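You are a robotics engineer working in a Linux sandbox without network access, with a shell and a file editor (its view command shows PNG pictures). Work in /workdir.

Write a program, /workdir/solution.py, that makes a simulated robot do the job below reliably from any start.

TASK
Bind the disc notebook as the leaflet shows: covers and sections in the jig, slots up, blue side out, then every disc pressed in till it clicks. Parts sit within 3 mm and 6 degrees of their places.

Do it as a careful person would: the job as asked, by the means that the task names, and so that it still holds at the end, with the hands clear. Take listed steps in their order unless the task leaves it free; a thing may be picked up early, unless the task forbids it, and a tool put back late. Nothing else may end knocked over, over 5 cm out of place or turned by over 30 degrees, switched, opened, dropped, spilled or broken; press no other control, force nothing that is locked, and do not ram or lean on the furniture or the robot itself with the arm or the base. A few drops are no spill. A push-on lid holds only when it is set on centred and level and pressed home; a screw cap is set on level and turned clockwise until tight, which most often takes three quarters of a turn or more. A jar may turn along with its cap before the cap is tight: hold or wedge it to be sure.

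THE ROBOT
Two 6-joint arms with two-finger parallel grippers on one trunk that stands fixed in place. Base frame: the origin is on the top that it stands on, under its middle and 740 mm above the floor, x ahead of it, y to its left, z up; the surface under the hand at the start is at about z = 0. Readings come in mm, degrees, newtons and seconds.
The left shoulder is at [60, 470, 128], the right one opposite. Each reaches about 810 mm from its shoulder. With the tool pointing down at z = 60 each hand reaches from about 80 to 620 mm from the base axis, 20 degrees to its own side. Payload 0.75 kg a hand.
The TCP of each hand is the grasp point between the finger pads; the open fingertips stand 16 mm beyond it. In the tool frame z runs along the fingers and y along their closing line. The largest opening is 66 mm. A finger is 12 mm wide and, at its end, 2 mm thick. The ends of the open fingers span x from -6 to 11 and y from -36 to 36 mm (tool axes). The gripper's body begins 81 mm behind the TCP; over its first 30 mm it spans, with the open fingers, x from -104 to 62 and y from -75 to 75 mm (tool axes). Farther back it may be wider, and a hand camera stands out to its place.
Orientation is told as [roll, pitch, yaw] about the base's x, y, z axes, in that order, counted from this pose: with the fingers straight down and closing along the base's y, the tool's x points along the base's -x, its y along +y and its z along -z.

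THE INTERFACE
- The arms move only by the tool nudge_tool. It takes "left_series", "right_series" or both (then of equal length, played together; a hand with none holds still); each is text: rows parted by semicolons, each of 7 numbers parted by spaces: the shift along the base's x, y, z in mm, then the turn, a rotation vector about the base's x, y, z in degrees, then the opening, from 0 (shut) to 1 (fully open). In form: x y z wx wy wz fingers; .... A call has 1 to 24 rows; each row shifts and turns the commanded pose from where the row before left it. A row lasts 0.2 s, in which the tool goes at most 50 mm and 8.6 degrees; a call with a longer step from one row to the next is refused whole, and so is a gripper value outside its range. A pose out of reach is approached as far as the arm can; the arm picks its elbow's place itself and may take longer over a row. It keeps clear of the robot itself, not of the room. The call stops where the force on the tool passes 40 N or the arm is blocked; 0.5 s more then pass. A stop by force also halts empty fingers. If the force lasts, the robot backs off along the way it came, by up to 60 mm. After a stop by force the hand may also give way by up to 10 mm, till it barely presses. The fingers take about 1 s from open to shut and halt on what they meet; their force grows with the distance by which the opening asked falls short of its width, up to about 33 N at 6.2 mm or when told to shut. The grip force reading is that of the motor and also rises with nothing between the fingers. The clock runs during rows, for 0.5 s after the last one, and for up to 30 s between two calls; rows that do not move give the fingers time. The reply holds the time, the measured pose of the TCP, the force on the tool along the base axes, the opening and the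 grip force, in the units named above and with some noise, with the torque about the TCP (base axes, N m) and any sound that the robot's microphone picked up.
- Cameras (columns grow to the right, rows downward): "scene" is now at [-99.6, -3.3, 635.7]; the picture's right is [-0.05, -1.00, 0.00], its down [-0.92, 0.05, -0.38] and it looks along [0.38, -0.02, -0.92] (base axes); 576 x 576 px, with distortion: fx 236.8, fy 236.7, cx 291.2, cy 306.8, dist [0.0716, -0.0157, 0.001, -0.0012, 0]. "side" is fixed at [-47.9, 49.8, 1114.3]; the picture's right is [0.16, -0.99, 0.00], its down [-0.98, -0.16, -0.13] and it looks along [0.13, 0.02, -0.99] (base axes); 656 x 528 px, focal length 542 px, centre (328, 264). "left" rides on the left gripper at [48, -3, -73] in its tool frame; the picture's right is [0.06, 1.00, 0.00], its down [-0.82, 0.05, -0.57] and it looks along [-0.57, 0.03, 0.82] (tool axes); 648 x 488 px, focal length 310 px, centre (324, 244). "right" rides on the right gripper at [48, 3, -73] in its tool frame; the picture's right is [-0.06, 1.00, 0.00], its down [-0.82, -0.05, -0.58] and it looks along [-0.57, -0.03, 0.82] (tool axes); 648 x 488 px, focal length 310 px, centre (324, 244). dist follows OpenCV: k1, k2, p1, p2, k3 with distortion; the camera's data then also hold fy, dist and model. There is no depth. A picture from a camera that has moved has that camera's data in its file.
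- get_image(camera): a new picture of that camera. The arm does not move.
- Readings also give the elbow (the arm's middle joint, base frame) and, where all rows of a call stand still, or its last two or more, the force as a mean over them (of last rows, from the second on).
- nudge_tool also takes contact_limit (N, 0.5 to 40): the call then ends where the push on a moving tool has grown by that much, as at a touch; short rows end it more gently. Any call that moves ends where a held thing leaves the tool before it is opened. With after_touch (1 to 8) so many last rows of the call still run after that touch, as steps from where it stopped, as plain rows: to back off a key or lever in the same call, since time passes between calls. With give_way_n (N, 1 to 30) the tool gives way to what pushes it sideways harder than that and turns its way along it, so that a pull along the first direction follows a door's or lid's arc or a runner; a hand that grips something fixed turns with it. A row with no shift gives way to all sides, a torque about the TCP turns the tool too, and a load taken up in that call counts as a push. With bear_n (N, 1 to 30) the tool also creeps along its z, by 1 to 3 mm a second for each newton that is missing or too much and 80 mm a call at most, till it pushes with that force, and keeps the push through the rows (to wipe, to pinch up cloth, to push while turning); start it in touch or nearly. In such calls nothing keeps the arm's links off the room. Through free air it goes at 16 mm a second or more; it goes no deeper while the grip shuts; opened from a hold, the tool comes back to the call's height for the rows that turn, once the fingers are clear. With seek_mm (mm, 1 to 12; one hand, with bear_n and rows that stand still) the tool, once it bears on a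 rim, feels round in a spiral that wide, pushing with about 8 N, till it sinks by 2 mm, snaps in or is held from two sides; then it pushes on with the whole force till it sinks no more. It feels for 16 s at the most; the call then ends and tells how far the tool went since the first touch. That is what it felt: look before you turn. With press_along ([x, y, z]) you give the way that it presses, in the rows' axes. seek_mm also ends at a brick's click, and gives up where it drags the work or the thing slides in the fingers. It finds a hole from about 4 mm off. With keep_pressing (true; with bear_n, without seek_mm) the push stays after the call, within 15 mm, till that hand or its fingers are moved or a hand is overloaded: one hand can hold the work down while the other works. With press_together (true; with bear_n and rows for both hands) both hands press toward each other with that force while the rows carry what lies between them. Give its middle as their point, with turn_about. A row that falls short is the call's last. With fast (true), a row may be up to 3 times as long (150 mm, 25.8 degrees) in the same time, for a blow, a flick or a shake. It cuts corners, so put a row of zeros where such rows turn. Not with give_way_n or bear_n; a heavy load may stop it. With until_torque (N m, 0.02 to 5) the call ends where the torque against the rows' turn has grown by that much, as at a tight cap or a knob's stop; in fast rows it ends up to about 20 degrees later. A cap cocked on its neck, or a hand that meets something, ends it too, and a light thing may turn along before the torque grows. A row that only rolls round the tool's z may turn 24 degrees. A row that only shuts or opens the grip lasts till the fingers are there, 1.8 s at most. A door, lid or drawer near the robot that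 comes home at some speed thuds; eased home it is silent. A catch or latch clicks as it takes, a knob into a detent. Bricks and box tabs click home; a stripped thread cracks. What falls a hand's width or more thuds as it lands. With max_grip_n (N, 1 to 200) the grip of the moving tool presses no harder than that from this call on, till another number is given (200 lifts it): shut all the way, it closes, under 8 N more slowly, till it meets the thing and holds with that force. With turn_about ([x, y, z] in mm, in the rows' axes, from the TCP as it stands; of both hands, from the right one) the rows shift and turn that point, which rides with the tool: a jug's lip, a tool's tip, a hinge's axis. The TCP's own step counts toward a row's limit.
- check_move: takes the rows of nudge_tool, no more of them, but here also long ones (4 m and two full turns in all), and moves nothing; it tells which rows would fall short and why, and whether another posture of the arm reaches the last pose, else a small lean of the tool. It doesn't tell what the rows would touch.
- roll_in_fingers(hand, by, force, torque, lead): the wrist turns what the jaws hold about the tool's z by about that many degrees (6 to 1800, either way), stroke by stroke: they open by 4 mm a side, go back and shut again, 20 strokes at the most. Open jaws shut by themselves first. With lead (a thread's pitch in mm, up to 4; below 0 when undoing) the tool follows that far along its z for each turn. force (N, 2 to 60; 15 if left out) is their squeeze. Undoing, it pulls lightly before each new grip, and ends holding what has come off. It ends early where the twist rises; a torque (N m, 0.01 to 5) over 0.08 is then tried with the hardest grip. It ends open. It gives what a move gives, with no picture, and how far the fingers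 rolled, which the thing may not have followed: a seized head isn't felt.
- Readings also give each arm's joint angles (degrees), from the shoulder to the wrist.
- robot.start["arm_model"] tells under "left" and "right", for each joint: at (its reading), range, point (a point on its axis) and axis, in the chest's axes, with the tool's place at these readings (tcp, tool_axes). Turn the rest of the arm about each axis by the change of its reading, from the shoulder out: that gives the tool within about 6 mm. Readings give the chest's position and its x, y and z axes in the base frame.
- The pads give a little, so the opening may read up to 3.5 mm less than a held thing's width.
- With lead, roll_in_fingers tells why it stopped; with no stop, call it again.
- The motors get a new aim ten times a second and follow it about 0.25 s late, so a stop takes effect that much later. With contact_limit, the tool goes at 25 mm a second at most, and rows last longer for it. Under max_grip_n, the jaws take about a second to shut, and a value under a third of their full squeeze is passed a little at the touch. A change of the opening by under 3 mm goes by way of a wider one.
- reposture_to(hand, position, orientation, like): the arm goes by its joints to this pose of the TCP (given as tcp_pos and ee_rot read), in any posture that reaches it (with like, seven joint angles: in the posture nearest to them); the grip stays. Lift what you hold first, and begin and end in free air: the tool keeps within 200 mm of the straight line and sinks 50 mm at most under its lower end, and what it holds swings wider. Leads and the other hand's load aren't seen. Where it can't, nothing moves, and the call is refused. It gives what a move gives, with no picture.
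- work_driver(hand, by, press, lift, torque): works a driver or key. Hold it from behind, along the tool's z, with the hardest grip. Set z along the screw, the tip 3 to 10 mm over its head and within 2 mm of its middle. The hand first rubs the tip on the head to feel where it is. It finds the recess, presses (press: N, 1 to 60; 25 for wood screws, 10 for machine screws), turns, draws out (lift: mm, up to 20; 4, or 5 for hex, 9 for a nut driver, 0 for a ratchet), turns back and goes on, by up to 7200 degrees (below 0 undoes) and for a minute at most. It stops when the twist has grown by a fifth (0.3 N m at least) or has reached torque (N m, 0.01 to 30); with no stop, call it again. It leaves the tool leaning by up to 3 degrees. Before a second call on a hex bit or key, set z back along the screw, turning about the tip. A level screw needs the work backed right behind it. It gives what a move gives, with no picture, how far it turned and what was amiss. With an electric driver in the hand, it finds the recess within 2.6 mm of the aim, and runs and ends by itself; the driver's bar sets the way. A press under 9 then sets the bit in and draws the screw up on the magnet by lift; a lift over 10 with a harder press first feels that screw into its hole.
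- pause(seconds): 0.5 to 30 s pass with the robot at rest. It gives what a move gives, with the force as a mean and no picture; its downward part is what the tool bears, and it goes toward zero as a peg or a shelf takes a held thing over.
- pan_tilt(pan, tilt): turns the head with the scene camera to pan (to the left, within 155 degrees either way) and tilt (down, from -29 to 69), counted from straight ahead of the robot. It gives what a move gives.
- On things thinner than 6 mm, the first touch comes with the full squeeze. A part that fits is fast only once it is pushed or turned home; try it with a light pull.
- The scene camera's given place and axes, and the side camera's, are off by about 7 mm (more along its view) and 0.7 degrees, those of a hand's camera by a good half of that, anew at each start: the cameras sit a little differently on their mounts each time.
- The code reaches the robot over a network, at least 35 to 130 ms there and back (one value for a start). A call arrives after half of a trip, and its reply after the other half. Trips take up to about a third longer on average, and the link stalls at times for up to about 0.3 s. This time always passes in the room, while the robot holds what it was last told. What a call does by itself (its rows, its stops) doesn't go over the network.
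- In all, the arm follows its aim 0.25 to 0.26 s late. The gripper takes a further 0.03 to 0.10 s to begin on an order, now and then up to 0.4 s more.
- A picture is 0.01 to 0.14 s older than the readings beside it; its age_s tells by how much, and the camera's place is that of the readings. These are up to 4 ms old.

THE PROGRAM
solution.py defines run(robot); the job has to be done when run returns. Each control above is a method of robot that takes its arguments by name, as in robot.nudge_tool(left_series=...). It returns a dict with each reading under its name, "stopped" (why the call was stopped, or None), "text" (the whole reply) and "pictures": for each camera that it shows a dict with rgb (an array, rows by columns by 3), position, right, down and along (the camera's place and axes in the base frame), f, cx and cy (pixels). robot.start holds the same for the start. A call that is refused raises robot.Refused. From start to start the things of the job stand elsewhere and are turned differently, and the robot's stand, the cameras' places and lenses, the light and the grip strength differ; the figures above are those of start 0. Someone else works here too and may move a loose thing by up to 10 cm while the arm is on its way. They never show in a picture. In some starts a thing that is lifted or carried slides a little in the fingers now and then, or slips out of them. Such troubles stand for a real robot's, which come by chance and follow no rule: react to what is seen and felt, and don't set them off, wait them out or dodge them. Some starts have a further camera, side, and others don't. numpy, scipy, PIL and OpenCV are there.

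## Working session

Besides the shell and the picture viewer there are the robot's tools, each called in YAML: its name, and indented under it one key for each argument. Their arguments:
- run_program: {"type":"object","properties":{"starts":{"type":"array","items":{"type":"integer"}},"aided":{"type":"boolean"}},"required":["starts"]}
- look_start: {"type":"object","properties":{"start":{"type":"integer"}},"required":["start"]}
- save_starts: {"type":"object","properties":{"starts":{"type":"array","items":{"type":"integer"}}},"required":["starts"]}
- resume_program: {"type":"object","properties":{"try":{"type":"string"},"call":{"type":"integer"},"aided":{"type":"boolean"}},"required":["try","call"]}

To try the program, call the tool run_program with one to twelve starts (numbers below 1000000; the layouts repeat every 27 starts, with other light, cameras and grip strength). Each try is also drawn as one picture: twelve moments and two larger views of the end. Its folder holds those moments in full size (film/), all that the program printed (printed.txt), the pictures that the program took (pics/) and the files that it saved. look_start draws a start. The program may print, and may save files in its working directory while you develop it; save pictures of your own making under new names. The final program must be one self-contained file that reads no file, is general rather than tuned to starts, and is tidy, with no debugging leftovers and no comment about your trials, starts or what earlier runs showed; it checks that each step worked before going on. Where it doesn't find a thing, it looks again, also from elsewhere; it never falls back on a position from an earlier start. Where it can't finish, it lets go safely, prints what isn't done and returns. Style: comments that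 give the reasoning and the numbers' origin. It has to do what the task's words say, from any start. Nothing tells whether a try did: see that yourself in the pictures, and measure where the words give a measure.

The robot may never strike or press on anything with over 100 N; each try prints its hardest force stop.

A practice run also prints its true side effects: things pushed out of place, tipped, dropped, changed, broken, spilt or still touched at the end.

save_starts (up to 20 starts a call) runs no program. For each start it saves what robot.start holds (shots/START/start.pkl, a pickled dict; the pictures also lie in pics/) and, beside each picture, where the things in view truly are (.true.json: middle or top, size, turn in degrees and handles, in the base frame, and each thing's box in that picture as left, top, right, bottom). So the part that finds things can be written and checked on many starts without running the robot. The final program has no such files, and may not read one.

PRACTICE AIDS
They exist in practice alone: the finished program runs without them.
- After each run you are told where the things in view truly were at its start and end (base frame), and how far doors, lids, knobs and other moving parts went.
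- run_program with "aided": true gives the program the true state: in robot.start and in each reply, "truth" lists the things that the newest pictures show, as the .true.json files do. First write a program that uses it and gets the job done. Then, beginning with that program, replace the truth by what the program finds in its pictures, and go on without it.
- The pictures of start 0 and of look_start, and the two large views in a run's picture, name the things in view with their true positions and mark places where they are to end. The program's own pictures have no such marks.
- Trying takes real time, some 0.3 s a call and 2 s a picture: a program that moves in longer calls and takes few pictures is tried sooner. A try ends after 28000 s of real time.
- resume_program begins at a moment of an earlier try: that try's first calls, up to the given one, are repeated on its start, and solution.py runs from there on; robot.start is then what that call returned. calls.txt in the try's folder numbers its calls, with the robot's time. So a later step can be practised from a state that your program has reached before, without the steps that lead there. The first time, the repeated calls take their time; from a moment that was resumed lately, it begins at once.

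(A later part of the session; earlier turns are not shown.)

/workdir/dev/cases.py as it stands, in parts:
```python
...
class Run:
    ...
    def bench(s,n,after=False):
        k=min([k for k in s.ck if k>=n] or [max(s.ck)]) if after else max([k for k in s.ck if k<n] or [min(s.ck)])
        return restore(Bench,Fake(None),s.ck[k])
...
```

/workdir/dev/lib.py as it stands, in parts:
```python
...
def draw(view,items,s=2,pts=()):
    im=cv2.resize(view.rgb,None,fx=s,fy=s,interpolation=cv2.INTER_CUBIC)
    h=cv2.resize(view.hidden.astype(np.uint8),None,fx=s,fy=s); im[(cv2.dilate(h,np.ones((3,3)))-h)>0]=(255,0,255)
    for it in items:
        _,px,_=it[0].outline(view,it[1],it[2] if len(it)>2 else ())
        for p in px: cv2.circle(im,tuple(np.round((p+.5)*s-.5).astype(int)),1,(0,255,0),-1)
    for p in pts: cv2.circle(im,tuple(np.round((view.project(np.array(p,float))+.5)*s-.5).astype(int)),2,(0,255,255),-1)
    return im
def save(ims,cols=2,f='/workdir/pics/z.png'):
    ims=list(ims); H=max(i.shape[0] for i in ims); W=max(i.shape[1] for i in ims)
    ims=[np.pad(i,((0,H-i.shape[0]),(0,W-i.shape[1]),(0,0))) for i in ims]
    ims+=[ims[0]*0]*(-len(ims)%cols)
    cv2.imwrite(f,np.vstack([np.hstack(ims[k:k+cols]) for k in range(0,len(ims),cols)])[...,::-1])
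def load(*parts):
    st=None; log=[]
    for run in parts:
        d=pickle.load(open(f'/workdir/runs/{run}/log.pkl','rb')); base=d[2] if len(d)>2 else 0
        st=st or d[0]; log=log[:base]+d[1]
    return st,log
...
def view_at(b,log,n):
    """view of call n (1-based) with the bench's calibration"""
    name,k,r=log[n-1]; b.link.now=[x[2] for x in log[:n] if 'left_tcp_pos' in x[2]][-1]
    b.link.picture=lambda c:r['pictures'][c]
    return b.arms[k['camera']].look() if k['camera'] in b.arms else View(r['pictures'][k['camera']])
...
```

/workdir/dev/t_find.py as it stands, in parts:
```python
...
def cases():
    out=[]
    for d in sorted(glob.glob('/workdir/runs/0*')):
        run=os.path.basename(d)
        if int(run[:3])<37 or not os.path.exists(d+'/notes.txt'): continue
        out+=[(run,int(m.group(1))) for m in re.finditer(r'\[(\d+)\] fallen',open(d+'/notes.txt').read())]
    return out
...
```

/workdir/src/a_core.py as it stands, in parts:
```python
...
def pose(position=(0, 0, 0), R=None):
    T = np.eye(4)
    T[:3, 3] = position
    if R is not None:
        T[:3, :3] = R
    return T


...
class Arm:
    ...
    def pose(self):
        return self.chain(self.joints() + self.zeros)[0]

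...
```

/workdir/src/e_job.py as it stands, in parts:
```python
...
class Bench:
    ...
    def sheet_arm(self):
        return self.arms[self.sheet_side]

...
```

```bash
cd /workdir && cat dev/m7.py dev/mk.sh dev/m6.py dev/n.sh dev/v_rec.py dev/m1.py; N=30 dev/n.sh 046; ls runs | tail -20
```

```text
DROPS=('033',)
def main(robot):
    import glob
    def miss(state): return abs(state[2]['time_s']-robot.start['time_s'])+np.abs(np.subtract(state[2]['left_tcp_pos'],robot.start['left_tcp_pos'])).sum()
    _,run,n=min((miss(st),os.path.basename(d),n) for d in glob.glob('/workdir/runs/0*') if os.path.basename(d)[:3] in DROPS for n,st in pickle.load(open(d+'/check.pkl','rb')).items())
    print('resumed',run,n,_)
    b=resumed(Bench,robot,run,n)
    colour=b.in_rack()[0]; take=b.take_sheet
    def first(c): del b.take_sheet; raise Slipped('test')
    b.take_sheet=first
    try:
        b.place_sheet(colour); checkpoint(b,'in'); b.seat_sheet(colour); print('seated')
    finally: b.withdraw()
#!/bin/bash
# usage: mk.sh main.py  -> development build in solution.py
cd /workdir; (cat src/[a-y]_*.py; sed 's/^def run(/def final_run(/' src/z_run.py; cat dev/wrap.py $1) > solution.py; python3 -m py_compile solution.py
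def main(robot):
    rng=np.random.default_rng(int(robot.start['pictures']['scene']['rgb'].astype(np.int64).sum()))
    k=int(rng.integers(5)); row=int(rng.choice([1,2,3,4,5,7,9,11,13])); victim=list(SHEETS)[k]
    b=Bench(robot); start=b.link.now['pictures']; b.survey()
    b.calibrate(b.sheet_arm,1,start[b.sheet_side]); b.calibrate(b.disc_arm,-1,start[b.disc_side]); checkpoint(b,'calibrated')
    b.read_rack(); b.take_post()
    for c in list(SHEETS)[:k]:
        b.place_sheet(c); b.seat_sheet(c)
    arm=b.sheet_arm; b.take_sheet(victim); checkpoint(b,'lifted')
    along=max(carry(inverse(b.jig),arm.pose()[:3,3])[0],150); above=b.in_slot(0,CARRY)
    plan,slack=arm.plan,arm.slack
    aims=arm.line(above@pose((along,0,0))@SHEET_GRIP,25)+arm.line(above@SHEET_GRIP,25); n=len(aims)
    aims=aims[:row+3]
    def rows(steps): return {f'{arm.side}_series':'; '.join(' '.join(f'{v:.3f}' for v in (*s,0 if i<row-1 else 14/66)) for i,s in enumerate(steps))}
    arm.rows=rows; arm.held_width=0; arm.send(aims); del arm.rows
    arm.plan=arm.joints(); arm.grip(14); b.link.call('pause',seconds=1); b.rise(arm)
    checkpoint(b,'dropped'); print('dropped',victim,'row',row,'of',n,'call',len(LOG))
    b.park(arm); b.link.picture('scene')
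    for y in (70,0,-70):
        arm.opening=66; arm.move(b.rack@tool_pose((40,y,245),(-1,0))); arm.look()
    tr(b,victim)
#!/bin/bash
# notes of the given runs, short
for r in "$@"; do echo "== $r"; grep -v "truth.*cover.*62.0\|truth.*section.*62.0" /workdir/runs/$r/notes.txt | cut -c1-230 | head -${N:-40}; done
exec(open('/workdir/dev/cases.py').read())
run,base=sys.argv[1],sys.argv[2]
st,log=load(base,run); R=Run(base); n0=pickle.load(open(f'runs/{run}/log.pkl','rb'))[2]; b=R.bench(n0+1)
ns=[int(a) for a in sys.argv[3:]]
for i,(name,k,r) in enumerate(log):
    if i>=min(ns)-6 and i<=max(ns)+5 and 'left_tcp_pos' in r: print(i+1,name,np.array(r['left_tcp_pos']),np.array(r['left_ee_rot']),np.array(r['left_contact_force']),r['left_opening'],np.array(r['left_joint angles']))
save([draw(view_at(b,log,n),[],1) for n in ns],min(3,len(ns)))
def main(robot):
    final_run(robot)
== 046
033_start107
033_start108
033_start109
033_start110
033_start111
033_start112
034_start110
035_start101
036_start102
037_start101
038_start101
039_start102
040_start102
041_start101
042_start105
043_start108
044_start111
045_start112
046_start105
047_start108grep: /workdir/runs/046/notes.txt: No such file or directory
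```

```bash
cd /workdir && N=30 dev/n.sh 046_start105 047_start108 044_start111 045_start112 040_start102 041_start101; cat dev/cases.py dev/wrap.py
```

```text
== 046_start105
[191] slipped
[216] fallen [154.36 192.55  81.06] [-0.53 -0.08  0.85] 0.77 [ 1.50 -0.06]
[216]    truth pink leaf section [158.0, 192.0, 82.0] -81.0 32 [38.0, 125.0]
[216] jolt [-1.17 -1.46 -0.07  0.00  0.06 -0.28] 0.8
[216] options 27
[218] plan 3.68 [  1.00   1.00 -15.00] 0 50 entry [155.11 270.75  66.44] [-0.38 -0.69 -0.61] 41.63 8.23 [  19.66   -9.11  153.42   59.87   64.88 -165.96]
[227] last look [ 1.35 -0.27  0.12  0.27  0.23  0.32] 0.97
[232] taken 29.7
[238] lifted 5.4
[238]    truth pink leaf section [161.0, 229.0, 236.0] -50.0 89 [150.0, 321.0]
[243] shown [ 6.49 -0.60  8.55  0.01 -0.32 -0.02] 0.3
[243]    truth pink leaf section [232.0, 379.0, 259.0] 180.0 152 [173.0, 345.0]
[245] spot [300.00 440.00] 180.0 1.0
[248] TEXT the left upper arm leant on something, up to 5 N
[248] stood [ 4.78  0.14 -3.73 -0.01 -0.88  0.53] [8.2, -1.3, 6.6]
[249]    truth pink leaf section [200.0, 433.0, 134.0] -176.0 178 [81.0, 187.0]
[250] TEXT the left upper arm leant on something, up to 5 N
[253] slipped
[277] fallen [201.09 347.69   9.26] [-0.41  0.91 -0.10] 0.71 [-0.13  1.77]
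[277]    truth pink leaf section [205.0, 348.0, 10.0] -156.0 95 [0.0, 19.0]
[277] jolt [-0.50 -0.41  0.51  0.01 -0.14 -0.47] 0.83
[277] options 0
Traceback (most recent call last):
  File "solution.py", line 2063, in run
    try: main(r)
         ~~~~^^^
  File "solution.py", line 2086, in main
    b.place_sheet(colour); checkpoint(b,'in'); b.seat_sheet(colour); print('seated')
    ~~~~~~~~~~~~~^^^^^^^^
  File "solution.py", line 1521, in place_sheet
== 047_start108
[204] slipped
[229] fallen [240.79 209.27  25.09] [ 0.89  0.05 -0.44] 0.89 [ 1.22 -0.03]
[229]    truth pink leaf section [239.0, 206.0, 25.0] -87.0 116 [0.0, 49.0]
[229] jolt [-0.11  0.40  0.04 -0.20 -0.13  0.13] 0.85
[229] options 39
[231] plan 3.37 [ 1.00  1.00 15.00] 0 -50 entry [213.63 285.83  41.38] [-0.06 -0.63 -0.78] 41.63 7.47 [ 19.78 -12.85 154.35  61.42  45.22  -7.96]
[241] last look [-1.65  0.97 -2.13  0.09  0.20 -0.10] 0.98
[246] taken 29.2
[247] STOP stopped in row 5 (left hand): the held thing left the tool; the commanded pose is now the measured one
[253] lifted 5.1
[258] shown [ 4.40  4.64 19.22 -0.68  9.59  0.40] 0.98
[258]    truth pink leaf section [334.0, 376.0, 245.0] -3.0 80 [148.0, 341.0]
[260] spot [300.00 440.00] 180.0 1.0
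[263] stood [ 1.64  0.15 -1.83 -0.24  0.10  0.23] [-3.7, 0.8, 19.4]
[264]    truth pink leaf section [301.0, 436.0, 89.0] 83.0 90 [0.0, 178.0]
[268] regripped 5.1
[268]    truth pink leaf section [301.0, 436.0, 89.0] 122.0 90 [0.0, 178.0]
[271] spot [300.00 440.00] 90.0 1.0
[275] stood [ 0.14  0.73 -2.12 -0.16 -0.04  0.35] [-0.5, 2.0, 9.7]
[276]    truth pink leaf section [302.0, 441.0, 50.0] -90.0 0 [0.0, 100.0]
[280] regripped 5.5
[280]    truth pink leaf section [302.0, 441.0, 50.0] -90.0 1 [0.0, 100.0]
[284] post [ 0.41 -0.70 -0.54 -0.00  0.03  0.01] 0.73
[286] in hand [ 3.93  0.04 -5.27  0.15 -0.07 -0.00] 1.0
[291] in hand [-0.18  0.17 -0.36  0.13  0.15 -0.13] 0.97
[295] lowered [-0.49 -0.85  0.32 -0.02 -0.21 -0.21] [-0.2, -1.0, 3.2]
[297] CHECKPOINT in wall 157 sim 526.2
[308] pinch 19.5 [ 0.29 -0.60 -0.94 -0.03  0.33  0.01]
[311] seated -7.58 112.89 0.8 True
== 044_start111
[102] slipped
[127] fallen [182.94 146.92  58.86] [-0.81 -0.43  0.40] [0.59 0.52 0.32 0.25 0.39 0.40] [ 1.45 -0.04]
[127]    truth yellow leaf section [180.0, 147.0, 60.0] -71.0 66 [6.0, 114.0]
[127] jolt [ 0.76  1.04  0.63  0.21 -0.17 -0.06] 0.59
[127] options 101
[129] plan 0.66 [  1.00   0.00 -15.00] 0 30 entry [154.75 212.61  90.07] [ 0.21 -0.55 -0.81] 32.7 10.5 [ 71.30 -28.66 152.38  -4.98  20.96 -63.81]
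[139] last look [-0.21 -0.04  0.13 -0.61  0.08  0.16] 0.99
[144] taken [ 1.83  0.15  0.31 -0.27  0.25  0.59] 17.3
[145]    truth yellow leaf section [180.0, 147.0, 59.0] -71.0 66 [6.0, 113.0]
[149] lifted 5.3
[149]    truth yellow leaf section [170.0, 171.0, 171.0] -71.0 76 [87.0, 255.0]
[155] shown [-10.09   1.68 -13.10  -0.11 -13.18  -0.03] 0.99
[155]    truth yellow leaf section [301.0, 381.0, 248.0] -180.0 103 [150.0, 346.0]
[157] spot [300.00 480.00] 180.0 1.0
[160] stood [ 0.78  1.23 -0.48  0.07 -0.33  0.52] [-1.6, 1.2, 17.8]
[161]    truth yellow leaf section [293.0, 482.0, 89.0] 98.0 90 [0.0, 178.0]
[165] regripped 5.5
[165]    truth yellow leaf section [293.0, 481.0, 89.0] 96.0 90 [0.0, 178.0]
[168] spot [360.00 480.00] 135.0 1.0
[171] stood [ 5.67  3.62  4.45 -0.26 -1.64  1.25] [-5.8, 2.8, 25.1]
[172]    truth yellow leaf section [361.0, 486.0, 50.0] -44.0 3 [0.0, 100.0]
[176] regripped 5.3
[176]    truth yellow leaf section [356.0, 481.0, 50.0] -45.0 0 [0.0, 100.0]
[180] post [-0.19 -1.31 -0.72  0.04  0.30 -0.02] 0.72
[182] in hand [ 3.50  0.12 -1.29 -0.05  0.10  0.23] 0.97
[187] in hand [-1.56  0.76  0.05 -0.00  0.04  0.03] 0.86
[193] lowered [ 0.83 -0.37  0.43 -0.10 -0.20  0.19] [-0.3, -0.9, 2.1]
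[195] CHECKPOINT in wall 312 sim 323.8
[202] pinch 7.5 [-0.63  0.18 -2.78  0.24  0.16 -0.26]
[205] seated 1.08 111.45 0.85 True
== 045_start112
[224] slipped
[249] fallen [239.12 161.32  49.87] [0.56 0.23 0.80] [0.71 0.70 0.70 0.71 0.36 0.44] [ 1.82 -0.04]
[249] jolt [ 0.78 -0.57 -0.94 -0.14  0.16  0.02] 0.92
[249] options 171
[251] plan -0.91 [0.00 1.00 0.00] 0 -20 entry [228.39 222.75  89.39] [-0.31 -0.05 -0.95] 24.23 21.5 [ 46.40   2.20 116.98  14.98  73.51 -18.82]
[261] last look [ 0.34  1.26  2.88 -0.15  0.49 -0.00] 0.86
[266] taken [-3.28 -1.25  0.69 -0.20  0.72 -0.04] 5.5
[267]    truth blue front cover [233.0, 160.0, 54.0] -60.0 31 [6.0, 103.0]
[271] lifted 1.3
[271]    truth blue front cover [243.0, 167.0, 193.0] -58.0 18 [137.0, 249.0]
[276] shown [-5.13 -1.90  3.33 -0.45  1.81 -0.04] 0.99
[276]    truth blue front cover [316.0, 383.0, 289.0] 0.0 2 [236.0, 343.0]
[278] spot [300.00 440.00] 180.0 1.0
[281] stood [-0.03 -0.20 -1.01  0.00 -0.11  0.15] [-3.9, -0.8, 17.7]
[282]    truth blue front cover [292.0, 440.0, 50.0] 0.0 0 [0.0, 100.0]
[286] regripped 1.3
[286]    truth blue front cover [293.0, 439.0, 50.0] 0.0 0 [0.0, 100.0]
[291] post [ 2.29 -3.62 -2.59 -0.21  0.08  0.04] 0.65
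[293] in hand [ 5.78  0.18 -1.56  0.23  0.39  0.48] 0.95
[300] in hand [-0.34  0.46  0.53 -0.07 -0.26  0.58] 0.88
[305] lowered [0.77 1.07 0.15 0.10 0.07 0.11] [0.2, 0.2, 2.8]
[307] CHECKPOINT in wall 450 sim 532.6
[315] pinch 21.8 [ 0.18  0.31 -1.51 -0.08 -0.05  0.10]
[318] seated 1.45 114.85 0.83 True
== 040_start102
[100] slipped
[125] fallen [104.24 222.91  44.95] [-1.00 -0.01  0.00] [0.69 0.69 0.39 0.36 0.52 0.29] [0.03 1.80]
[125]    truth yellow leaf section [100.0, 219.0, 45.0] -90.0 90 [42.0, 48.0]
[125] jolt [ 0.94  0.06 -1.02 -0.10  0.20  0.00] 0.75
[125] options 7
[127] plan 3.4 [ 1.00 -1.00  0.00] 180 -60 entry [ 76.21 145.61  51.74] [-0.01  0.50 -0.87] 45.44 13.76 [ 87.30  22.07  99.11   2.65  88.87 -92.93]
[137] last look [-0.06 -0.45 -0.84 -0.31  0.12 -0.11] 0.98
[142] taken [-0.25 -0.15  2.57 -0.22  0.12 -0.37] 29.0
[143]    truth yellow leaf section [100.0, 220.0, 45.0] -90.0 90 [42.0, 49.0]
[147] lifted 5.8
[147]    truth yellow leaf section [101.0, 193.0, 117.0] -90.0 90 [42.0, 192.0]
[153] shown [-11.66   3.57   1.29  -0.19   0.43   0.16] 1.0
[153]    truth yellow leaf section [314.0, 371.0, 234.0] -167.0 89 [144.0, 323.0]
[155] spot [300.00 440.00] 135.0 1.0
[158] stood [ 2.41 -0.30 -1.68 -0.04 -0.11  0.32] [0.8, -0.1, 13.3]
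[159]    truth yellow leaf section [299.0, 435.0, 89.0] -40.0 90 [0.0, 179.0]
[163] regripped 5.5
[163]    truth yellow leaf section [298.0, 434.0, 89.0] -133.0 90 [0.0, 178.0]
[166] spot [300.00 480.00] 90.0 1.0
[170] stood [ 3.53 -0.97  1.83 -0.73 -0.63  0.12] [-1.3, 3.4, 16.6]
[171]    truth yellow leaf section [302.0, 473.0, 50.0] 89.0 2 [0.0, 100.0]
[175] regripped 5.2
[175]    truth yellow leaf section [301.0, 473.0, 50.0] 90.0 0 [0.0, 100.0]
[179] post [ 0.09 -1.72  0.86  0.06  0.17 -0.07] 0.67
[181] in hand [-1.89  0.09 -5.81  0.32  0.18  0.18] 0.95
[189] in hand [ 0.12  0.63 -0.32  0.06 -0.09  0.21] 0.95
[194] lowered [ 0.03 -0.12  1.08 -0.06  0.39  0.29] [-0.8, -0.5, 2.6]
[196] CHECKPOINT in wall 171 sim 340.4
[204] pinch 7.5 [-1.33  0.48 -1.51  0.13  0.14 -0.25]
[207] seated 1.3 110.61 0.8 True
== 041_start101
[73] slipped
[98] fallen [114.45 249.88  66.49] [-0.87 -0.03  0.49] [0.67 0.94 0.95 0.67 0.95 0.89] [1.33 0.03]
[98]    truth black back cover [111.0, 249.0, 67.0] -88.0 61 [42.0, 93.0]
[98] jolt [-0.39 -0.24 -0.42  0.16  0.28  0.32] 0.55
[98] options 124
[105] plan 2.06 [  1.00   0.00 -15.00] 180 -40 entry [110.86 173.27  69.94] [-0.10  0.74 -0.66] 34.24 9.41 [  80.94   29.03   92.98   -0.68  107.74 -117.54]
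[115] last look [ 1.31 -0.93  1.95 -1.04 -0.27  0.20] 0.72
[120] taken [ 2.18 -0.09  0.71 -0.31 -0.12  0.01] 18.2
[121]    truth black back cover [111.0, 249.0, 67.0] -88.0 61 [42.0, 93.0]
[125] lifted 1.8
[125]    truth black back cover [108.0, 224.0, 146.0] -82.0 72 [63.0, 230.0]
[131] shown [-15.38  -0.35 -15.29   0.29 -12.46   0.02] 0.99
[131]    truth black back cover [297.0, 379.0, 245.0] 2.0 101 [147.0, 342.0]
[133] spot [300.00 440.00] 180.0 1.0
[136] stood [ 0.47  1.64 -1.85 -0.04 -0.11  0.16] [3.1, -0.4, 12.9]
[137]    truth black back cover [293.0, 441.0, 89.0] -101.0 90 [0.0, 178.0]
[141] regripped 1.8
[141]    truth black back cover [293.0, 439.0, 89.0] -90.0 90 [0.0, 178.0]
[144] spot [330.00 480.00] 180.0 1.0
[147] stood [ 1.65  2.89  1.42  0.08 -1.34  1.10] [-5.7, 0.5, 12.6]
[148]    truth black back cover [328.0, 484.0, 50.0] -179.0 0 [0.0, 100.0]
[152] regripped 1.4
[152]    truth black back cover [329.0, 481.0, 50.0] -179.0 1 [0.0, 100.0]
[157] post [-0.09 -1.38 -1.26 -0.12  0.11  0.11] 0.81
[159] in hand [-5.79  0.10 -4.35  0.22 -0.83  0.63] 0.8
[166] in hand [ 1.68 -0.15 -0.04  0.36  0.08  0.34] 0.81
[176] lowered [-1.54  0.45  1.79 -0.13 -0.29 -0.27] [0.1, -3.5, 2.8]
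[178] CHECKPOINT in wall 187 sim 306.9
[179] seated -6.48 109.87 0.9 True
exec(open('/workdir/dev/lib.py').read())
import re
from multiprocessing import Pool
cv2.setNumThreads(1)
def note(*a): pass
RUNS=[os.path.basename(d) for d in sorted(glob.glob('/workdir/runs/02[235]_*'))]
def nums(s): return np.array([float(x) for x in re.findall(r'-?\d+\.\d+',s)])
class Run:
    def __init__(s,run):
        s.run=run; s.st,s.log=load(run); s.ck=pickle.load(open(f'/workdir/runs/{run}/check.pkl','rb'))
        s.notes=[(int(m.group(1)),m.group(2)) for m in (re.match(r'\[(\d+)\] (.*)',l) for l in open(f'/workdir/runs/{run}/notes.txt')) if m]
    def bench(s,n,after=False):
        k=min([k for k in s.ck if k>=n] or [max(s.ck)]) if after else max([k for k in s.ck if k<n] or [min(s.ck)])
        return restore(Bench,Fake(None),s.ck[k])
    def views(s,b,n,count=1): 
        out=[view_at(b,s.log,k) for k in [k for k in pics_of(s.log) if k<=n][-count:]]
        return out
    def find(s,pat): return [(n,t) for n,t in s.notes if re.match(pat,t)]
def pmap(f,runs=None):
    with Pool(2) as p: 
        for r in p.imap(f,runs or RUNS): 
            if isinstance(r,str): print(r,flush=True)
            yield r
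NOTES=[]
def note(*a): NOTES.append(a)
def stub(arm,views):
    it=iter(views); arm.look=lambda: next(it); arm.move=arm.settle=lambda *a,**k: None


# ---- development wrapper
import pickle, os, time, traceback, sys
np.set_printoptions(precision=2,suppress=True,linewidth=200,floatmode='fixed')
LOG=[]; WALL=[time.time()]; BASE=[0]; CHECK={}
def note(*a):
    print(f'[{BASE[0]+len(LOG)}]',*[round(float(x),2) if isinstance(x,(float,np.floating)) else x for x in a])
class Logged:
    def __init__(s,robot): s._r=robot; s.start=robot.start; s.Refused=robot.Refused
    def __getattr__(s,name):
        def call(**k):
            try: r=getattr(s._r,name)(**k)
            except s.Refused as e:
                LOG.append((name,k,{'refused':str(e)})); note('REFUSED',name,e); raise
            LOG.append((name,k,r)); WALL.append(time.time())
            if r.get('stopped'): note('STOP',r['stopped'])
            for line in r.get('text','').split('\n'):
                if line.strip() and not line.startswith(('time_s','left','right','chest','head','taken','every row','stops so far','stopped in')): note('TEXT',line[:300])
            return r
        return call
def _plain(o): return pickle.dumps({k:v for k,v in vars(o).items() if k not in('link','arms')})
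def checkpoint(b,name=''):
    n=BASE[0]+len(LOG); note('CHECKPOINT',name,'wall',int(time.time()-WALL[0]),'sim',b.link.now['time_s'])
    CHECK[n]=(_plain(b),{s:_plain(a) for s,a in b.arms.items()},{k:v for k,v in b.link.now.items() if k!='pictures'})
def restore(cls,robot,state):
    b=cls.__new__(cls); b.link=Link(robot); b.link.now=state[2]; vars(b).update(pickle.loads(state[0])); b.arms={}
    for s,d in state[1].items():
        a=b.arms[s]=Arm.__new__(Arm); a.link=b.link; vars(a).update(pickle.loads(d))
    return b
def resumed(cls,robot,run,n):
    BASE[0]=n
    return restore(cls,robot,pickle.load(open(f'/workdir/runs/{run}/check.pkl','rb'))[n])
def run(robot):
    r=Logged(robot)
    try: main(r)
    except Exception: traceback.print_exc(file=sys.stdout,limit=-4); traceback.print_exc(file=_out)
    finally:
        pickle.dump((robot.start,LOG,BASE[0]),open('log.pkl','wb')); pickle.dump(CHECK,open('check.pkl','wb'))
def tr(b,name,near=None):
    for t in [x for x in LOG if 'truth' in x[2]][-1:] and [x for x in LOG if 'truth' in x[2]][-1][2]['truth']:
        if name in t['name'] and (near is None or t['centre'][2]>near and np.linalg.norm(t['centre'][:2]-b.jig[:2,3])<100): note('   truth',t['name'],t['centre'],t['yaw'],t['tilt'],t['foot_top_z'])
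import builtins
_out=open('notes.txt','w') if __name__!='__main__' else sys.stdout
def note(*a):
    print(f'[{BASE[0]+len(LOG)}]',*[round(float(x),2) if isinstance(x,(float,np.floating)) else x for x in a],file=_out,flush=True)
    if a[0] in ('STOP','REFUSED'): print(f'[{BASE[0]+len(LOG)}]',*a)
```

```bash
cd /workdir && cat src/g_discs.py; sed -n 1,140p src/c_scene.py
```

```text
    # ----------------------------------------------------------------- discs

    def pocket(self, number):
        """A disc's pose in the stand, turned so that its y points away from the robot."""
        T = self.stand @ pose(POCKETS[number])
        return T if T[0, 1] > 0 else T @ upright(0, 0, 0, 180)

    def stand_is_at(self, T):
        """Take over a new pose of the stand. After a slide, small shifts count toward it; a jump is someone else's."""
        shift, self.stand = gap(self.stand, T)[:3], T
        if self.slid.any() and np.linalg.norm(shift) < 15:
            self.slid += shift

    def sight_disc(self, number):
        """Look at a pocket from both sides and fit the stand's pose. Returns whether that shows its disc."""
        arm, views, pivot = self.disc_arm, [], pose(POCKETS[number])
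        arm.opening = FULL_OPENING
        for side in (25, -25):
            arm.move(self.pocket(number) @ tool_pose((side, 22, 100), (0, 1)))
            views.append(arm.look())
        for shift, angles in ((12, [0]), (40, range(-24, 25, 8))):
            # The red finds the stand, though a single disc says nothing of its turn; the edges then fix it.
            start, red = find_stand(views, self.pockets, (self.stand, shift, 12 if len(self.pockets) > 1 else 0))
            starts = [start @ pivot @ upright(0, 0, 0, angle) @ inverse(pivot) for angle in angles]
            fit = best_track(views, stand_shape(self.pockets), starts, (5, 5, 1, 0.3, 0.3, 3), (3, 3, 0, 0, 0, 2), 0.7,
                             tries=10)
            note('stand', shift, fit.T[:3, 3], yaw_of(fit.T), red, fit.share)
            if red > 0.88 and fit.share > 0.55:
                break
        match = colour_at(views, 'red', carry(raised(fit.T @ pivot, -12), DISC_CROWN))      # low, as it may lean
        note('disc', number, match)
        if red < 0.6 or fit.share < 0.4:
            return False
        self.stand_is_at(upright(*fit.T[:2, 3], 0, yaw_of(fit.T)))
        return match > 0.3

    def seek_stand(self):
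        """Find the stand again, from the head, after someone has moved it."""
        self.park(self.disc_arm)
        for view in self.head_views():
            stand, fit = find_stand([view], self.pockets, (self.stand, 120, 42 if len(self.pockets) > 1 else 0))
            note('seek stand', stand[:2, 3], yaw_of(stand), fit)
            if fit > 0.6:
                self.stand_is_at(stand)
                break
        self.disc_arm.move(tool_pose((*self.stand[:2, 3], TRAVEL), (1, 0)), step=45)

    def room(self, places):
        """How far things stand from the axis of the disc arm's base."""
        return np.linalg.norm(places[..., :2] - self.disc_arm.points[0, :2], axis=-1)

    def grip_for(self, disc):
        """The most upright grip on a disc in the stand that keeps the hand off the arm's base, or None.

        Leaning about the disc's axis is free; sideways, its pocket lets it tip by about 20 degrees.
        """
        arm = self.disc_arm
        away = unit((disc[:3, 3] - arm.points[0]) * (1, 1, 0))
        along, across, _ = away @ disc[:3, :3]
        pivot = pose((0, 0, FRAME_TOP - 2 - DISC_HEIGHT))
        for angle in (0, 7, 12, 16, 20):
            grip = disc @ pivot @ pose(R=turn((0, angle * np.sign(along), 0))) @ inverse(pivot)
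            grip = grip @ disc_grip(np.clip(-3 * angle * across, -30, 30))
            if arm.clears(shifted(grip, 4 * (-away - (0, 0, 1)))):
                note('grip angle', angle, self.room(disc[:3, 3]))
                return grip
        return None

    def hover_over_disc(self, number):
        """Bring the open fingers just above a disc in the stand. Returns the pose in which to grip it."""
        arm = self.disc_arm
        for _ in range(5):
            if not self.sight_disc(number):
                self.seek_stand()
                continue
            # The grip lines up with the pocket, since a disc held askew in it would lift the stand.
            grip = self.grip_for(self.pocket(number))
            if grip is None:
                raise Unfinished("a disc stands too near the arm's base")
            arm.opening = DISC_OPENING + 12 * abs(grip[2, 1])       # a little more for a tipped hand
            arm.move(raised(grip, 55))
            arm.settle(raised(grip, 28), 1.0)
            # One last look, in case the stand has been moved meanwhile.
            fit = track([arm.look()], stand_shape(self.pockets), self.stand, (1.5, 1.5, 2, 0.5, 0.5, 0.7))
            note('last look', gap(self.stand, fit.T), fit.share)
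            if fit.share > 0.58:
                return grip
            arm.move(raised(grip, 80))
        raise Unfinished('a disc was not found')

    def slide_needed(self, number):
        """The shift of the stand that gives the hand room at all the other discs, short of the jig."""
        discs = carry(self.stand, POCKETS[[other for other in self.pockets if other != number]])
        if len(discs) == 0:         # back to 12 mm short of where it stood, which may be against the base
            return 12 * unit(self.slid) - self.slid if np.linalg.norm(self.slid) > 25 else np.zeros(3)
        if self.room(discs).min() > ROOMY - 10:
            return np.zeros(3)
        shifts = lattice(np.arange(-30, 91, 3), np.arange(-90, 91, 3), [0])
        rim = carry(self.stand, np.r_[lattice(np.linspace(-1, 1, 15), (-1, 1), [0]),
                                      lattice((-1, 1), np.linspace(-1, 1, 11), [0])] * STAND)
        off_jig = (np.abs(carry(inverse(self.jig), rim + shifts[:, None])[..., :2]) - PLATE[:2]).max(2).min(1)
        lack = np.maximum(ROOMY - self.room(discs + shifts[:, None]).min(1), 0)
        return shifts[np.argmin(np.linalg.norm(shifts, axis=1) + 2.5 * lack + 10 * np.maximum(8 - off_jig, 0))]

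    def grip_disc(self, number):
        """Close the fingers on a disc in the stand. Returns the pose of that grip."""
        arm = self.disc_arm
        for _ in range(3):
            grip = self.hover_over_disc(number)
            if arm.lower(grip, step=8) and arm.take(DISC_THICKNESS):
                note('taken', gap(grip, arm.pose()), arm.held_width)
                self.source = grip, 45
                return grip
            note('missed', arm.reading('opening'))
            arm.grip(DISC_OPENING)
            arm.move(raised(grip, 80))
        raise Unfinished('a disc could not be gripped')

    def take_disc(self):
        """Lift a disc out of the stand; while still in its pocket, it is a handle to slide the stand by."""
        arm = self.disc_arm
        # From the far end, which leaves room to tip the hand; the farthest stays to slide the stand back.
        order = sorted(self.pockets, key=lambda number: -self.room(self.pocket(number)[:3, 3]))
        number = self.last_pocket = order[min(1, len(order) - 1)]
        grip = self.grip_disc(number)
        for _ in range(2):
            slide = self.slide_needed(number)
            if np.linalg.norm(slide) < 5:
                break
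            self.stand, self.slid = shifted(self.stand, slide), self.slid + slide
            arm.push(shifted(grip, slide), step=5)
            note('slid', slide, self.slid, gap(arm.planned(), arm.pose()), arm.reading('contact_force'))
            # Dragging turns the stand and wedges the disc in its pocket, so the disc is gripped afresh.
            arm.grip(DISC_OPENING)
            arm.move(raised(arm.planned(), 60), step=12)
            grip = self.grip_disc(number)
        self.pockets.remove(number)
        out = grip @ pose((0, 0, -14))
        arm.move(out, step=4)
        arm.move(raised(out, 20), raised(out, SEAT + 34 - DISC_HEIGHT), step=20)

    def seat(self, notch):
        """A disc's pose at the bottom of a notch, with its y pointing away from the robot."""
        return self.jig @ upright(self.pack[0] + notch, self.pack[1], SEAT, 0 if self.outward > 0 else 180)

    def press_disc(self, notch):
        """Carry the held disc along the pack to a notch and press it in until it clicks."""
        arm = self.disc_arm
        # The far notches are in reach only with the wrist drawn back toward the robot.
        grip = disc_grip(next((lean for lean in range(0, 25, 4)
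                               if arm.reaches(raised(self.seat(notch), 24) @ disc_grip(lean))), 25))
        # High enough for a disc that has slid down in the fingers to clear the pack.
        arm.move(raised(self.seat(-140), 48) @ grip, raised(self.seat(notch), 36) @ grip, step=25)
        clicks = self.link.clicks
        # A notch takes a disc from about 2 mm off, so further tries go round in steps of that size.
        for offset in ((0, 0), (0, 0), (2, 0), (-2, 0), (0, 2.5), (0, -2.5), (3.5, 0), (-3.5, 0)):
            view, tool = arm.look(), arm.pose()
            centre = held_disc(view, tool, inverse(grip)[:3, 3])
            if centre is not None:
                grip = pose(-grip[:3, :3] @ centre, grip[:3, :3])
            discs = [self.seat(other) for other in self.bound] + [tool @ inverse(grip)]
            pack, fit = find_pack(view, self.jig, self.front, self.pack, discs)
            note('held', centre, 'pack', pack, fit)
            if fit > 0.3:
                self.pack = pack
            goal = self.seat(notch) @ pose((*offset, 0)) @ grip
            arm.settle(raised(goal, 18), 0.5)
            note('over', (inverse(self.jig)[:3, :3] @ gap(goal, arm.pose())[:3]))
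            for depth in (7, 16):       # about 5 and 14 N
                arm.push(raised(goal, -depth), step=3)
                note('press', inverse(self.jig)[:3, :3] @ gap(goal, arm.pose())[:3], arm.reading('contact_force'))
                if self.link.clicks > clicks:
                    self.bound.append(notch)
                    arm.push(raised(goal, -2), step=5)
                    arm.grip(16)
                    arm.move(raised(arm.planned(), 30), step=8)
                    arm.move(self.at_jig((-140, 0, SEAT + 50), (0, self.outward)), step=35)
                    return
                if gap(goal, arm.pose())[2] > 6:
                    break               # it stands beside the notch, and more force would only shift it in the fingers
            arm.move(raised(goal, 28), step=6)
        raise Unfinished('a disc did not click in')

    def place_disc(self, notch):
        """Bring a disc from the stand into a notch, starting afresh if the hand is stopped or loses it."""
        arm = self.disc_arm
        for _ in range(4):
            try:
                if not arm.held_width:
                    self.take_disc()
                self.press_disc(notch)
            except Blocked:
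                note('blocked')
                self.rise(arm)
            except Slipped:
                note('slipped')
                print('A disc slipped out of the hand.')
                self.rise(arm)
                if notch not in self.bound and self.last_pocket not in self.pockets:
                    self.pockets.append(self.last_pocket)       # it may have dropped back in
                    if not self.sight_disc(self.last_pocket):
                        self.pockets.pop()
            if notch in self.bound or not (self.pockets or arm.held_width):
                return
        raise Unfinished('a disc could not be brought into its notch')

    def bind_discs(self):
        # From the rack's end, as on the leaflet; no disc then has to pass over another.
        self.disc_arm.move(raised(self.disc_arm.planned(), 70))
        for notch in NOTCHES[::-1]:
            if self.pockets and notch not in self.bound:
                self.place_disc(notch)
                checkpoint(self, f'disc {len(self.bound)}')

    def check_discs(self):
        """Look from two sides that every disc that clicked is still in its notch."""
        views = []
        self.disc_arm.opening = FULL_OPENING
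        for along in (-40, 40):
            self.disc_arm.move(self.at_jig((along, 0, 200), (0, self.outward)))
            views.append(self.disc_arm.look())
        note('check', np.array([colour_at(views, 'red', carry(self.seat(notch), DISC_CROWN)) for notch in NOTCHES]))
        self.bound = [notch for notch in self.bound
                      if colour_at(views, 'red', carry(self.seat(notch), DISC_CROWN)) > 0.4]
        if len(self.bound) < len(NOTCHES):
            raise Unfinished('a disc is missing')

    # ------------------------------------------------------------- the whole

    def bind(self):
        start = self.link.now['pictures']
        self.survey()
        self.calibrate(self.sheet_arm, 1, start[self.sheet_side])
        self.calibrate(self.disc_arm, -1, start[self.disc_side])
        checkpoint(self, 'calibrated')
        self.read_rack()
        self.take_post()
        checkpoint(self, 'posted')
        self.stack_sheets()
        self.bind_discs()
        self.check_discs()

    def put_back(self, arm):
        """Set the held part down where it was taken."""
        grip, lift = self.source
        self.rise(arm)
        arm.move(raised(grip, arm.planned()[2, 3] - grip[2, 3]), step=25)
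        arm.settle(raised(grip, lift), 1.0)
        arm.lower(grip)

    def withdraw(self):
        """Leave both hands empty and clear of the work."""
        for arm in self.arms.values():
            if arm.held_width:
                with contextlib.suppress(Unfinished, self.link.robot.Refused):
                    self.put_back(arm)
            with contextlib.suppress(Unfinished, self.link.robot.Refused):
                if arm.opening == 0:
                    arm.grip(arm.reading('opening') + 10)
                self.park(arm)

# ------------------------------------------------------------ finding things

def colour_maps(view):
    """For each colour of the job, how well each pixel has it, from 0 to 1.

    Hue and saturation are taken after scaling the channels so that the table's wood, the commonest
    warm colour around the robot's foot, has its usual tint; that removes the camera's colour cast.
    """
    rgb = cv2.GaussianBlur(view.rgb.astype(np.float32), (0, 0), 0.6) + 1
    pixels = view.project(lattice(np.arange(0, 400, 8), np.arange(-400, 401, 8), [0]))
    some = at_pixels(rgb, pixels[view.shows(pixels)])
    green, blue = some[:, 1] / some[:, 0], some[:, 2] / some[:, 0]
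    woody = (green > 0.62) & (green < 0.95) & (blue > 0.35) & (blue < green - 0.12) & (some[:, 0] > 60)
    wood = np.median(some[woody], 0) if woody.sum() > 50 else np.array([160.0, 128, 88])
    rgb *= (np.array([1.0, 0.80, 0.55]) / wood).astype(np.float32)
    hue, saturation, value = cv2.split(cv2.cvtColor(rgb, cv2.COLOR_RGB2HSV))

    def rising(x, low, high):
        return np.clip((x - low) / (high - low), 0, 1)

    def near(middle, width):
        return rising(np.abs((hue - middle + 180) % 360 - 180), width + 6, width)

    lit = rising(value, 0.15, 0.3)
    return {
        'red': near(5, 11) * rising(saturation, 0.32, 0.5) * lit,
        'pink': near(335, 18) * rising(saturation, 0.15, 0.3) * lit,
        'yellow': near(54, 9) * rising(saturation, 0.38, 0.5) * lit,
        'blue': near(218, 22) * rising(saturation, 0.18, 0.35) * lit,
        'white': rising(saturation, 0.22, 0.14) * rising(value, 0.75, 1.0),
        'black': rising(value + 0.5 * saturation, 0.8, 0.55),
        'wood': near(33, 9) * rising(saturation, 0.25, 0.35) * rising(saturation, 0.8, 0.7) * rising(value, 0.2, 0.4),
        'steel': rising(saturation, 0.3, 0.18) * rising(value, 0.3, 0.45),
        'dark': rising(value, 0.6, 0.15),
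        'dull': rising(saturation, 0.55, 0.4),
    }


def spread_out(grid, points):
    """Model points at each (x, y, yaw) of the grid: an array of grid by points by 3."""
    c, s = np.cos(np.radians(grid[:, 2:])), np.sin(np.radians(grid[:, 2:]))
    x, y, z = np.asarray(points, float).T
    return np.stack([grid[:, :1] + c * x - s * y, grid[:, 1:2] + s * x + c * y, np.tile(z, (len(grid), 1))], -1)


def search(score, xs, ys, yaws, keep=1):
    """The best distinct (x, y, yaw) on a grid, each refined, as (score, place) from the best down."""
    grid = np.stack(np.meshgrid(xs, ys, yaws, indexing='ij'), -1).reshape(-1, 3).astype(float)
    scores = np.concatenate([score(grid[k:k + 4000]) for k in range(0, len(grid), 4000)])
    steps = np.array([axis[1] - axis[0] if len(axis) > 1 else 0 for axis in (xs, ys, yaws)], float)
    nearby = lattice(*[(0, -1, 1, -2, 2)] * 3) * steps
    found = []
    for _ in range(keep):
        place = grid[np.argmax(scores)]
        scores[np.linalg.norm(grid[:, :2] - place[:2], axis=1) < 15] = -np.inf
        for size in (0.5, 0.25, 0.1):
            trial = place + nearby * size
            results = score(trial)
            place = trial[np.argmax(results)]
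        found.append((float(results.max()), place))
    return sorted(found, key=lambda item: -item[0])


def around(T, shift, angle):
    """Axes for a search within `shift` mm and `angle` degrees of a pose."""
    steps = np.arange(-shift, shift + 1, 4 if shift < 50 else 6)
    return T[0, 3] + steps, T[1, 3] + steps, yaw_of(T) + np.arange(-angle, angle + 1, 2 if shift < 50 else 4)


def colour_score(view, groups):
    """Score function from (map, model points, weight) groups: the weighted means of the maps there."""
    def score(grid):
        total = 0
        for image, points, weight in groups:
            pixels = view.project(spread_out(grid, points))
            shown = view.shows(pixels, 0)
            # Points out of sight count as nothing only once most of them are.
            count = np.maximum(shown.sum(1), 0.6 * len(points))
            total = total + weight * (at_pixels(image, pixels) * shown).sum(1) / count
        return total
    return score


def edge_evidence(view, shape, T):
    """Mean contrast across the shape's edges, each point capped so that no single edge decides."""
    seen, pixels, normals = shape.outline(view, T)
    if len(seen) < 0.25 * len(shape.points):
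        return 0.0
    return float(np.mean(np.minimum(find_edges(view, pixels, normals, 1)[1], 0.8)))


def jig_score(view, maps, rise=0.0):
    """Score function for the jig: a dark slot within a wooden rim, and four bright screws."""
    along, up = np.linspace(-80, 80, 9), (0, 0, rise)
    dark = cv2.GaussianBlur(maps['dark'], (0, 0), 1.0)
    rim = np.r_[lattice(along, (-21, 21), [MOUTH[2]]), lattice((-99, 99), (-15, 0, 15), [MOUTH[2]])] + up
    plate = lattice((-115, 115), (-20, 0, 20), [PLATE[2]]) + up
    size = view.focal[0] / view.T[2, 3]     # pixels per mm, roughly
    spots = cv2.GaussianBlur(maps['steel'], (0, 0), 3 * size) - cv2.GaussianBlur(maps['steel'], (0, 0), 8 * size)
    return colour_score(view, [(dark, lattice(along, [0], [45]) + up, 1.5), (dark, rim, -1.5),
                               (maps['wood'], rim, 0.7), (maps['wood'], plate, 0.3), (spots, SCREWS + up, 3.0)])


def jig_candidates(view):
    """Poses of the jig in a wide view, likeliest first."""
    score = jig_score(view, colour_maps(view))
    found = []
    for fit, (x, y, yaw) in search(score, np.arange(50, 420, 7), np.arange(-250, 251, 10), np.arange(0, 180, 6), 6):
        # The slot's dark part shifts with the light, so the edges get several starts across it.
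        for across in (-8, 0, 8):
            T = upright(x, y, 0, yaw) @ pose((0, across, 0))
            T = track([view], JIG, T, (30, 30, 4, 0.5, 0.5, 10), (4, 3, 2, 1.5)).T
            found.append((edge_evidence(view, JIG, T) + 0.2 * fit, T))
    distinct = []
    for _, T in sorted(found, key=lambda item: -item[0]):
        if all(np.linalg.norm(T[:2, 3] - other[:2, 3]) > 40 for other in distinct):
            distinct.append(T)
    return distinct


def find_stand(views, pockets, near=None):
    """The disc stand, by the red discs in the given pockets. Returns its pose and how red these are (0 to 1).

    The pockets repeat every 40 mm, so red counts against a pose wherever that has no disc: in the
    gaps, in the empty pockets and beyond the rows' ends.
    """
    reds = [cv2.GaussianBlur(cv2.dilate(colour_maps(view)['red'], np.ones((2, 2))), (0, 0),
                             2.5 * view.focal[0] / view.T[2, 3]) for view in views]      # by about 2.5 mm
    spots = np.array([(0, 0, 14), (0, -10, 10), (0, 10, 10), (0, 0, 4)])
    vacant = np.r_[np.delete(POCKETS, pockets, 0), POCKETS[[0, 4]] - (40, 0, 0), POCKETS[[3, 6]] + (40, 0, 0)]
    on = (POCKETS[pockets][:, None] + spots).reshape(-1, 3)
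    off = np.r_[(vacant[:, None] + spots[1:3]).reshape(-1, 3),
                (POCKETS[:, None] + [(-20, 0, 8), (20, 0, 8)]).reshape(-1, 3)]

    def tally(grid, points):
        """For each place of the grid, the sum of red over the points in sight, and their number."""
        red = count = 0
        for view, image in zip(views, reds):
            pixels = view.project(spread_out(grid, points))
```

```bash
cd /workdir && cat dev/lib.py && cat > dev/t_show.py <<'E'
exec(open('/workdir/dev/cases.py').read())
ims=[]
for run,base,n in [('046_start105','033_start105',243),('047_start108','033_start108',258),('044_start111','033_start111',155),('045_start112','033_start112',276),('040_start102','033_start102',153),('041_start101','033_start101',131)]:
    st,log=load(base,run); R=Run(base); n0=pickle.load(open(f'runs/{run}/log.pkl','rb'))[2]; b=R.bench(n0+1)
    v=view_at(b,log,n); ims.append(draw(v,[],1))
    print(run,v.T[:3,3],v.T[:3,2],b.sheet_arm.pose()[:3,3])
save(ims,3)
E
python3 dev/t_show.py
```

```text
import sys,pickle,json,time,os,glob
exec(''.join(open(f).read() for f in sorted(glob.glob('/workdir/src/[a-y]_*.py'))))
np.set_printoptions(precision=2,suppress=True,linewidth=190,floatmode='fixed')
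def truth(i):
    t={}
    for c in ['scene','side','left','right']:
        f=f'/workdir/shots/{i}/pics/000_{c}.true.json'
        if os.path.exists(f):
            for th in json.load(open(f))['things']: t[(th['name'],tuple(th['centre']))]=th
    return list(t.values())
class Fake:
    def __init__(s,st): s.start=st
def draw(view,items,s=2,pts=()):
    im=cv2.resize(view.rgb,None,fx=s,fy=s,interpolation=cv2.INTER_CUBIC)
    h=cv2.resize(view.hidden.astype(np.uint8),None,fx=s,fy=s); im[(cv2.dilate(h,np.ones((3,3)))-h)>0]=(255,0,255)
    for it in items:
        _,px,_=it[0].outline(view,it[1],it[2] if len(it)>2 else ())
        for p in px: cv2.circle(im,tuple(np.round((p+.5)*s-.5).astype(int)),1,(0,255,0),-1)
    for p in pts: cv2.circle(im,tuple(np.round((view.project(np.array(p,float))+.5)*s-.5).astype(int)),2,(0,255,255),-1)
    return im
def save(ims,cols=2,f='/workdir/pics/z.png'):
    ims=list(ims); H=max(i.shape[0] for i in ims); W=max(i.shape[1] for i in ims)
    ims=[np.pad(i,((0,H-i.shape[0]),(0,W-i.shape[1]),(0,0))) for i in ims]
    ims+=[ims[0]*0]*(-len(ims)%cols)
    cv2.imwrite(f,np.vstack([np.hstack(ims[k:k+cols]) for k in range(0,len(ims),cols)])[...,::-1])
def load(*parts):
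    st=None; log=[]
    for run in parts:
        d=pickle.load(open(f'/workdir/runs/{run}/log.pkl','rb')); base=d[2] if len(d)>2 else 0
        st=st or d[0]; log=log[:base]+d[1]
    return st,log
exec(open('/workdir/dev/wrap.py').read())
def state(run,n,cls=None):
    return restore(cls or Bench,Fake(None),pickle.load(open(f'/workdir/runs/{run}/check.pkl','rb'))[n])
def view_at(b,log,n):
    """view of call n (1-based) with the bench's calibration"""
    name,k,r=log[n-1]; b.link.now=[x[2] for x in log[:n] if 'left_tcp_pos' in x[2]][-1]
    b.link.picture=lambda c:r['pictures'][c]
    return b.arms[k['camera']].look() if k['camera'] in b.arms else View(r['pictures'][k['camera']])
def pics_of(log,first=1,cam=None): return [i+1 for i,x in enumerate(log) if x[0]=='get_image' and i+1>=first and cam in(None,x[1]['camera'])]
046_start105 [ 233.72 -138.49  295.91] [ 0.20  0.98 -0.08] [301.01 379.34 325.58]
047_start108 [ 231.99 -135.61  298.16] [ 0.19  0.98 -0.09] [288.86 381.72 328.30]
044_start111 [ 234.53 -134.03  289.30] [ 0.20  0.98 -0.09] [328.87 380.51 324.56]
045_start112 [ 230.83 -139.14  296.39] [ 0.21  0.97 -0.09] [255.76 382.37 327.09]
040_start102 [ 237.66 -133.16  292.83] [ 0.20  0.98 -0.08] [346.29 378.60 325.59]
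041_start101 [ 233.22 -131.85  285.11] [ 0.20  0.98 -0.09] [324.59 380.42 326.84]
```

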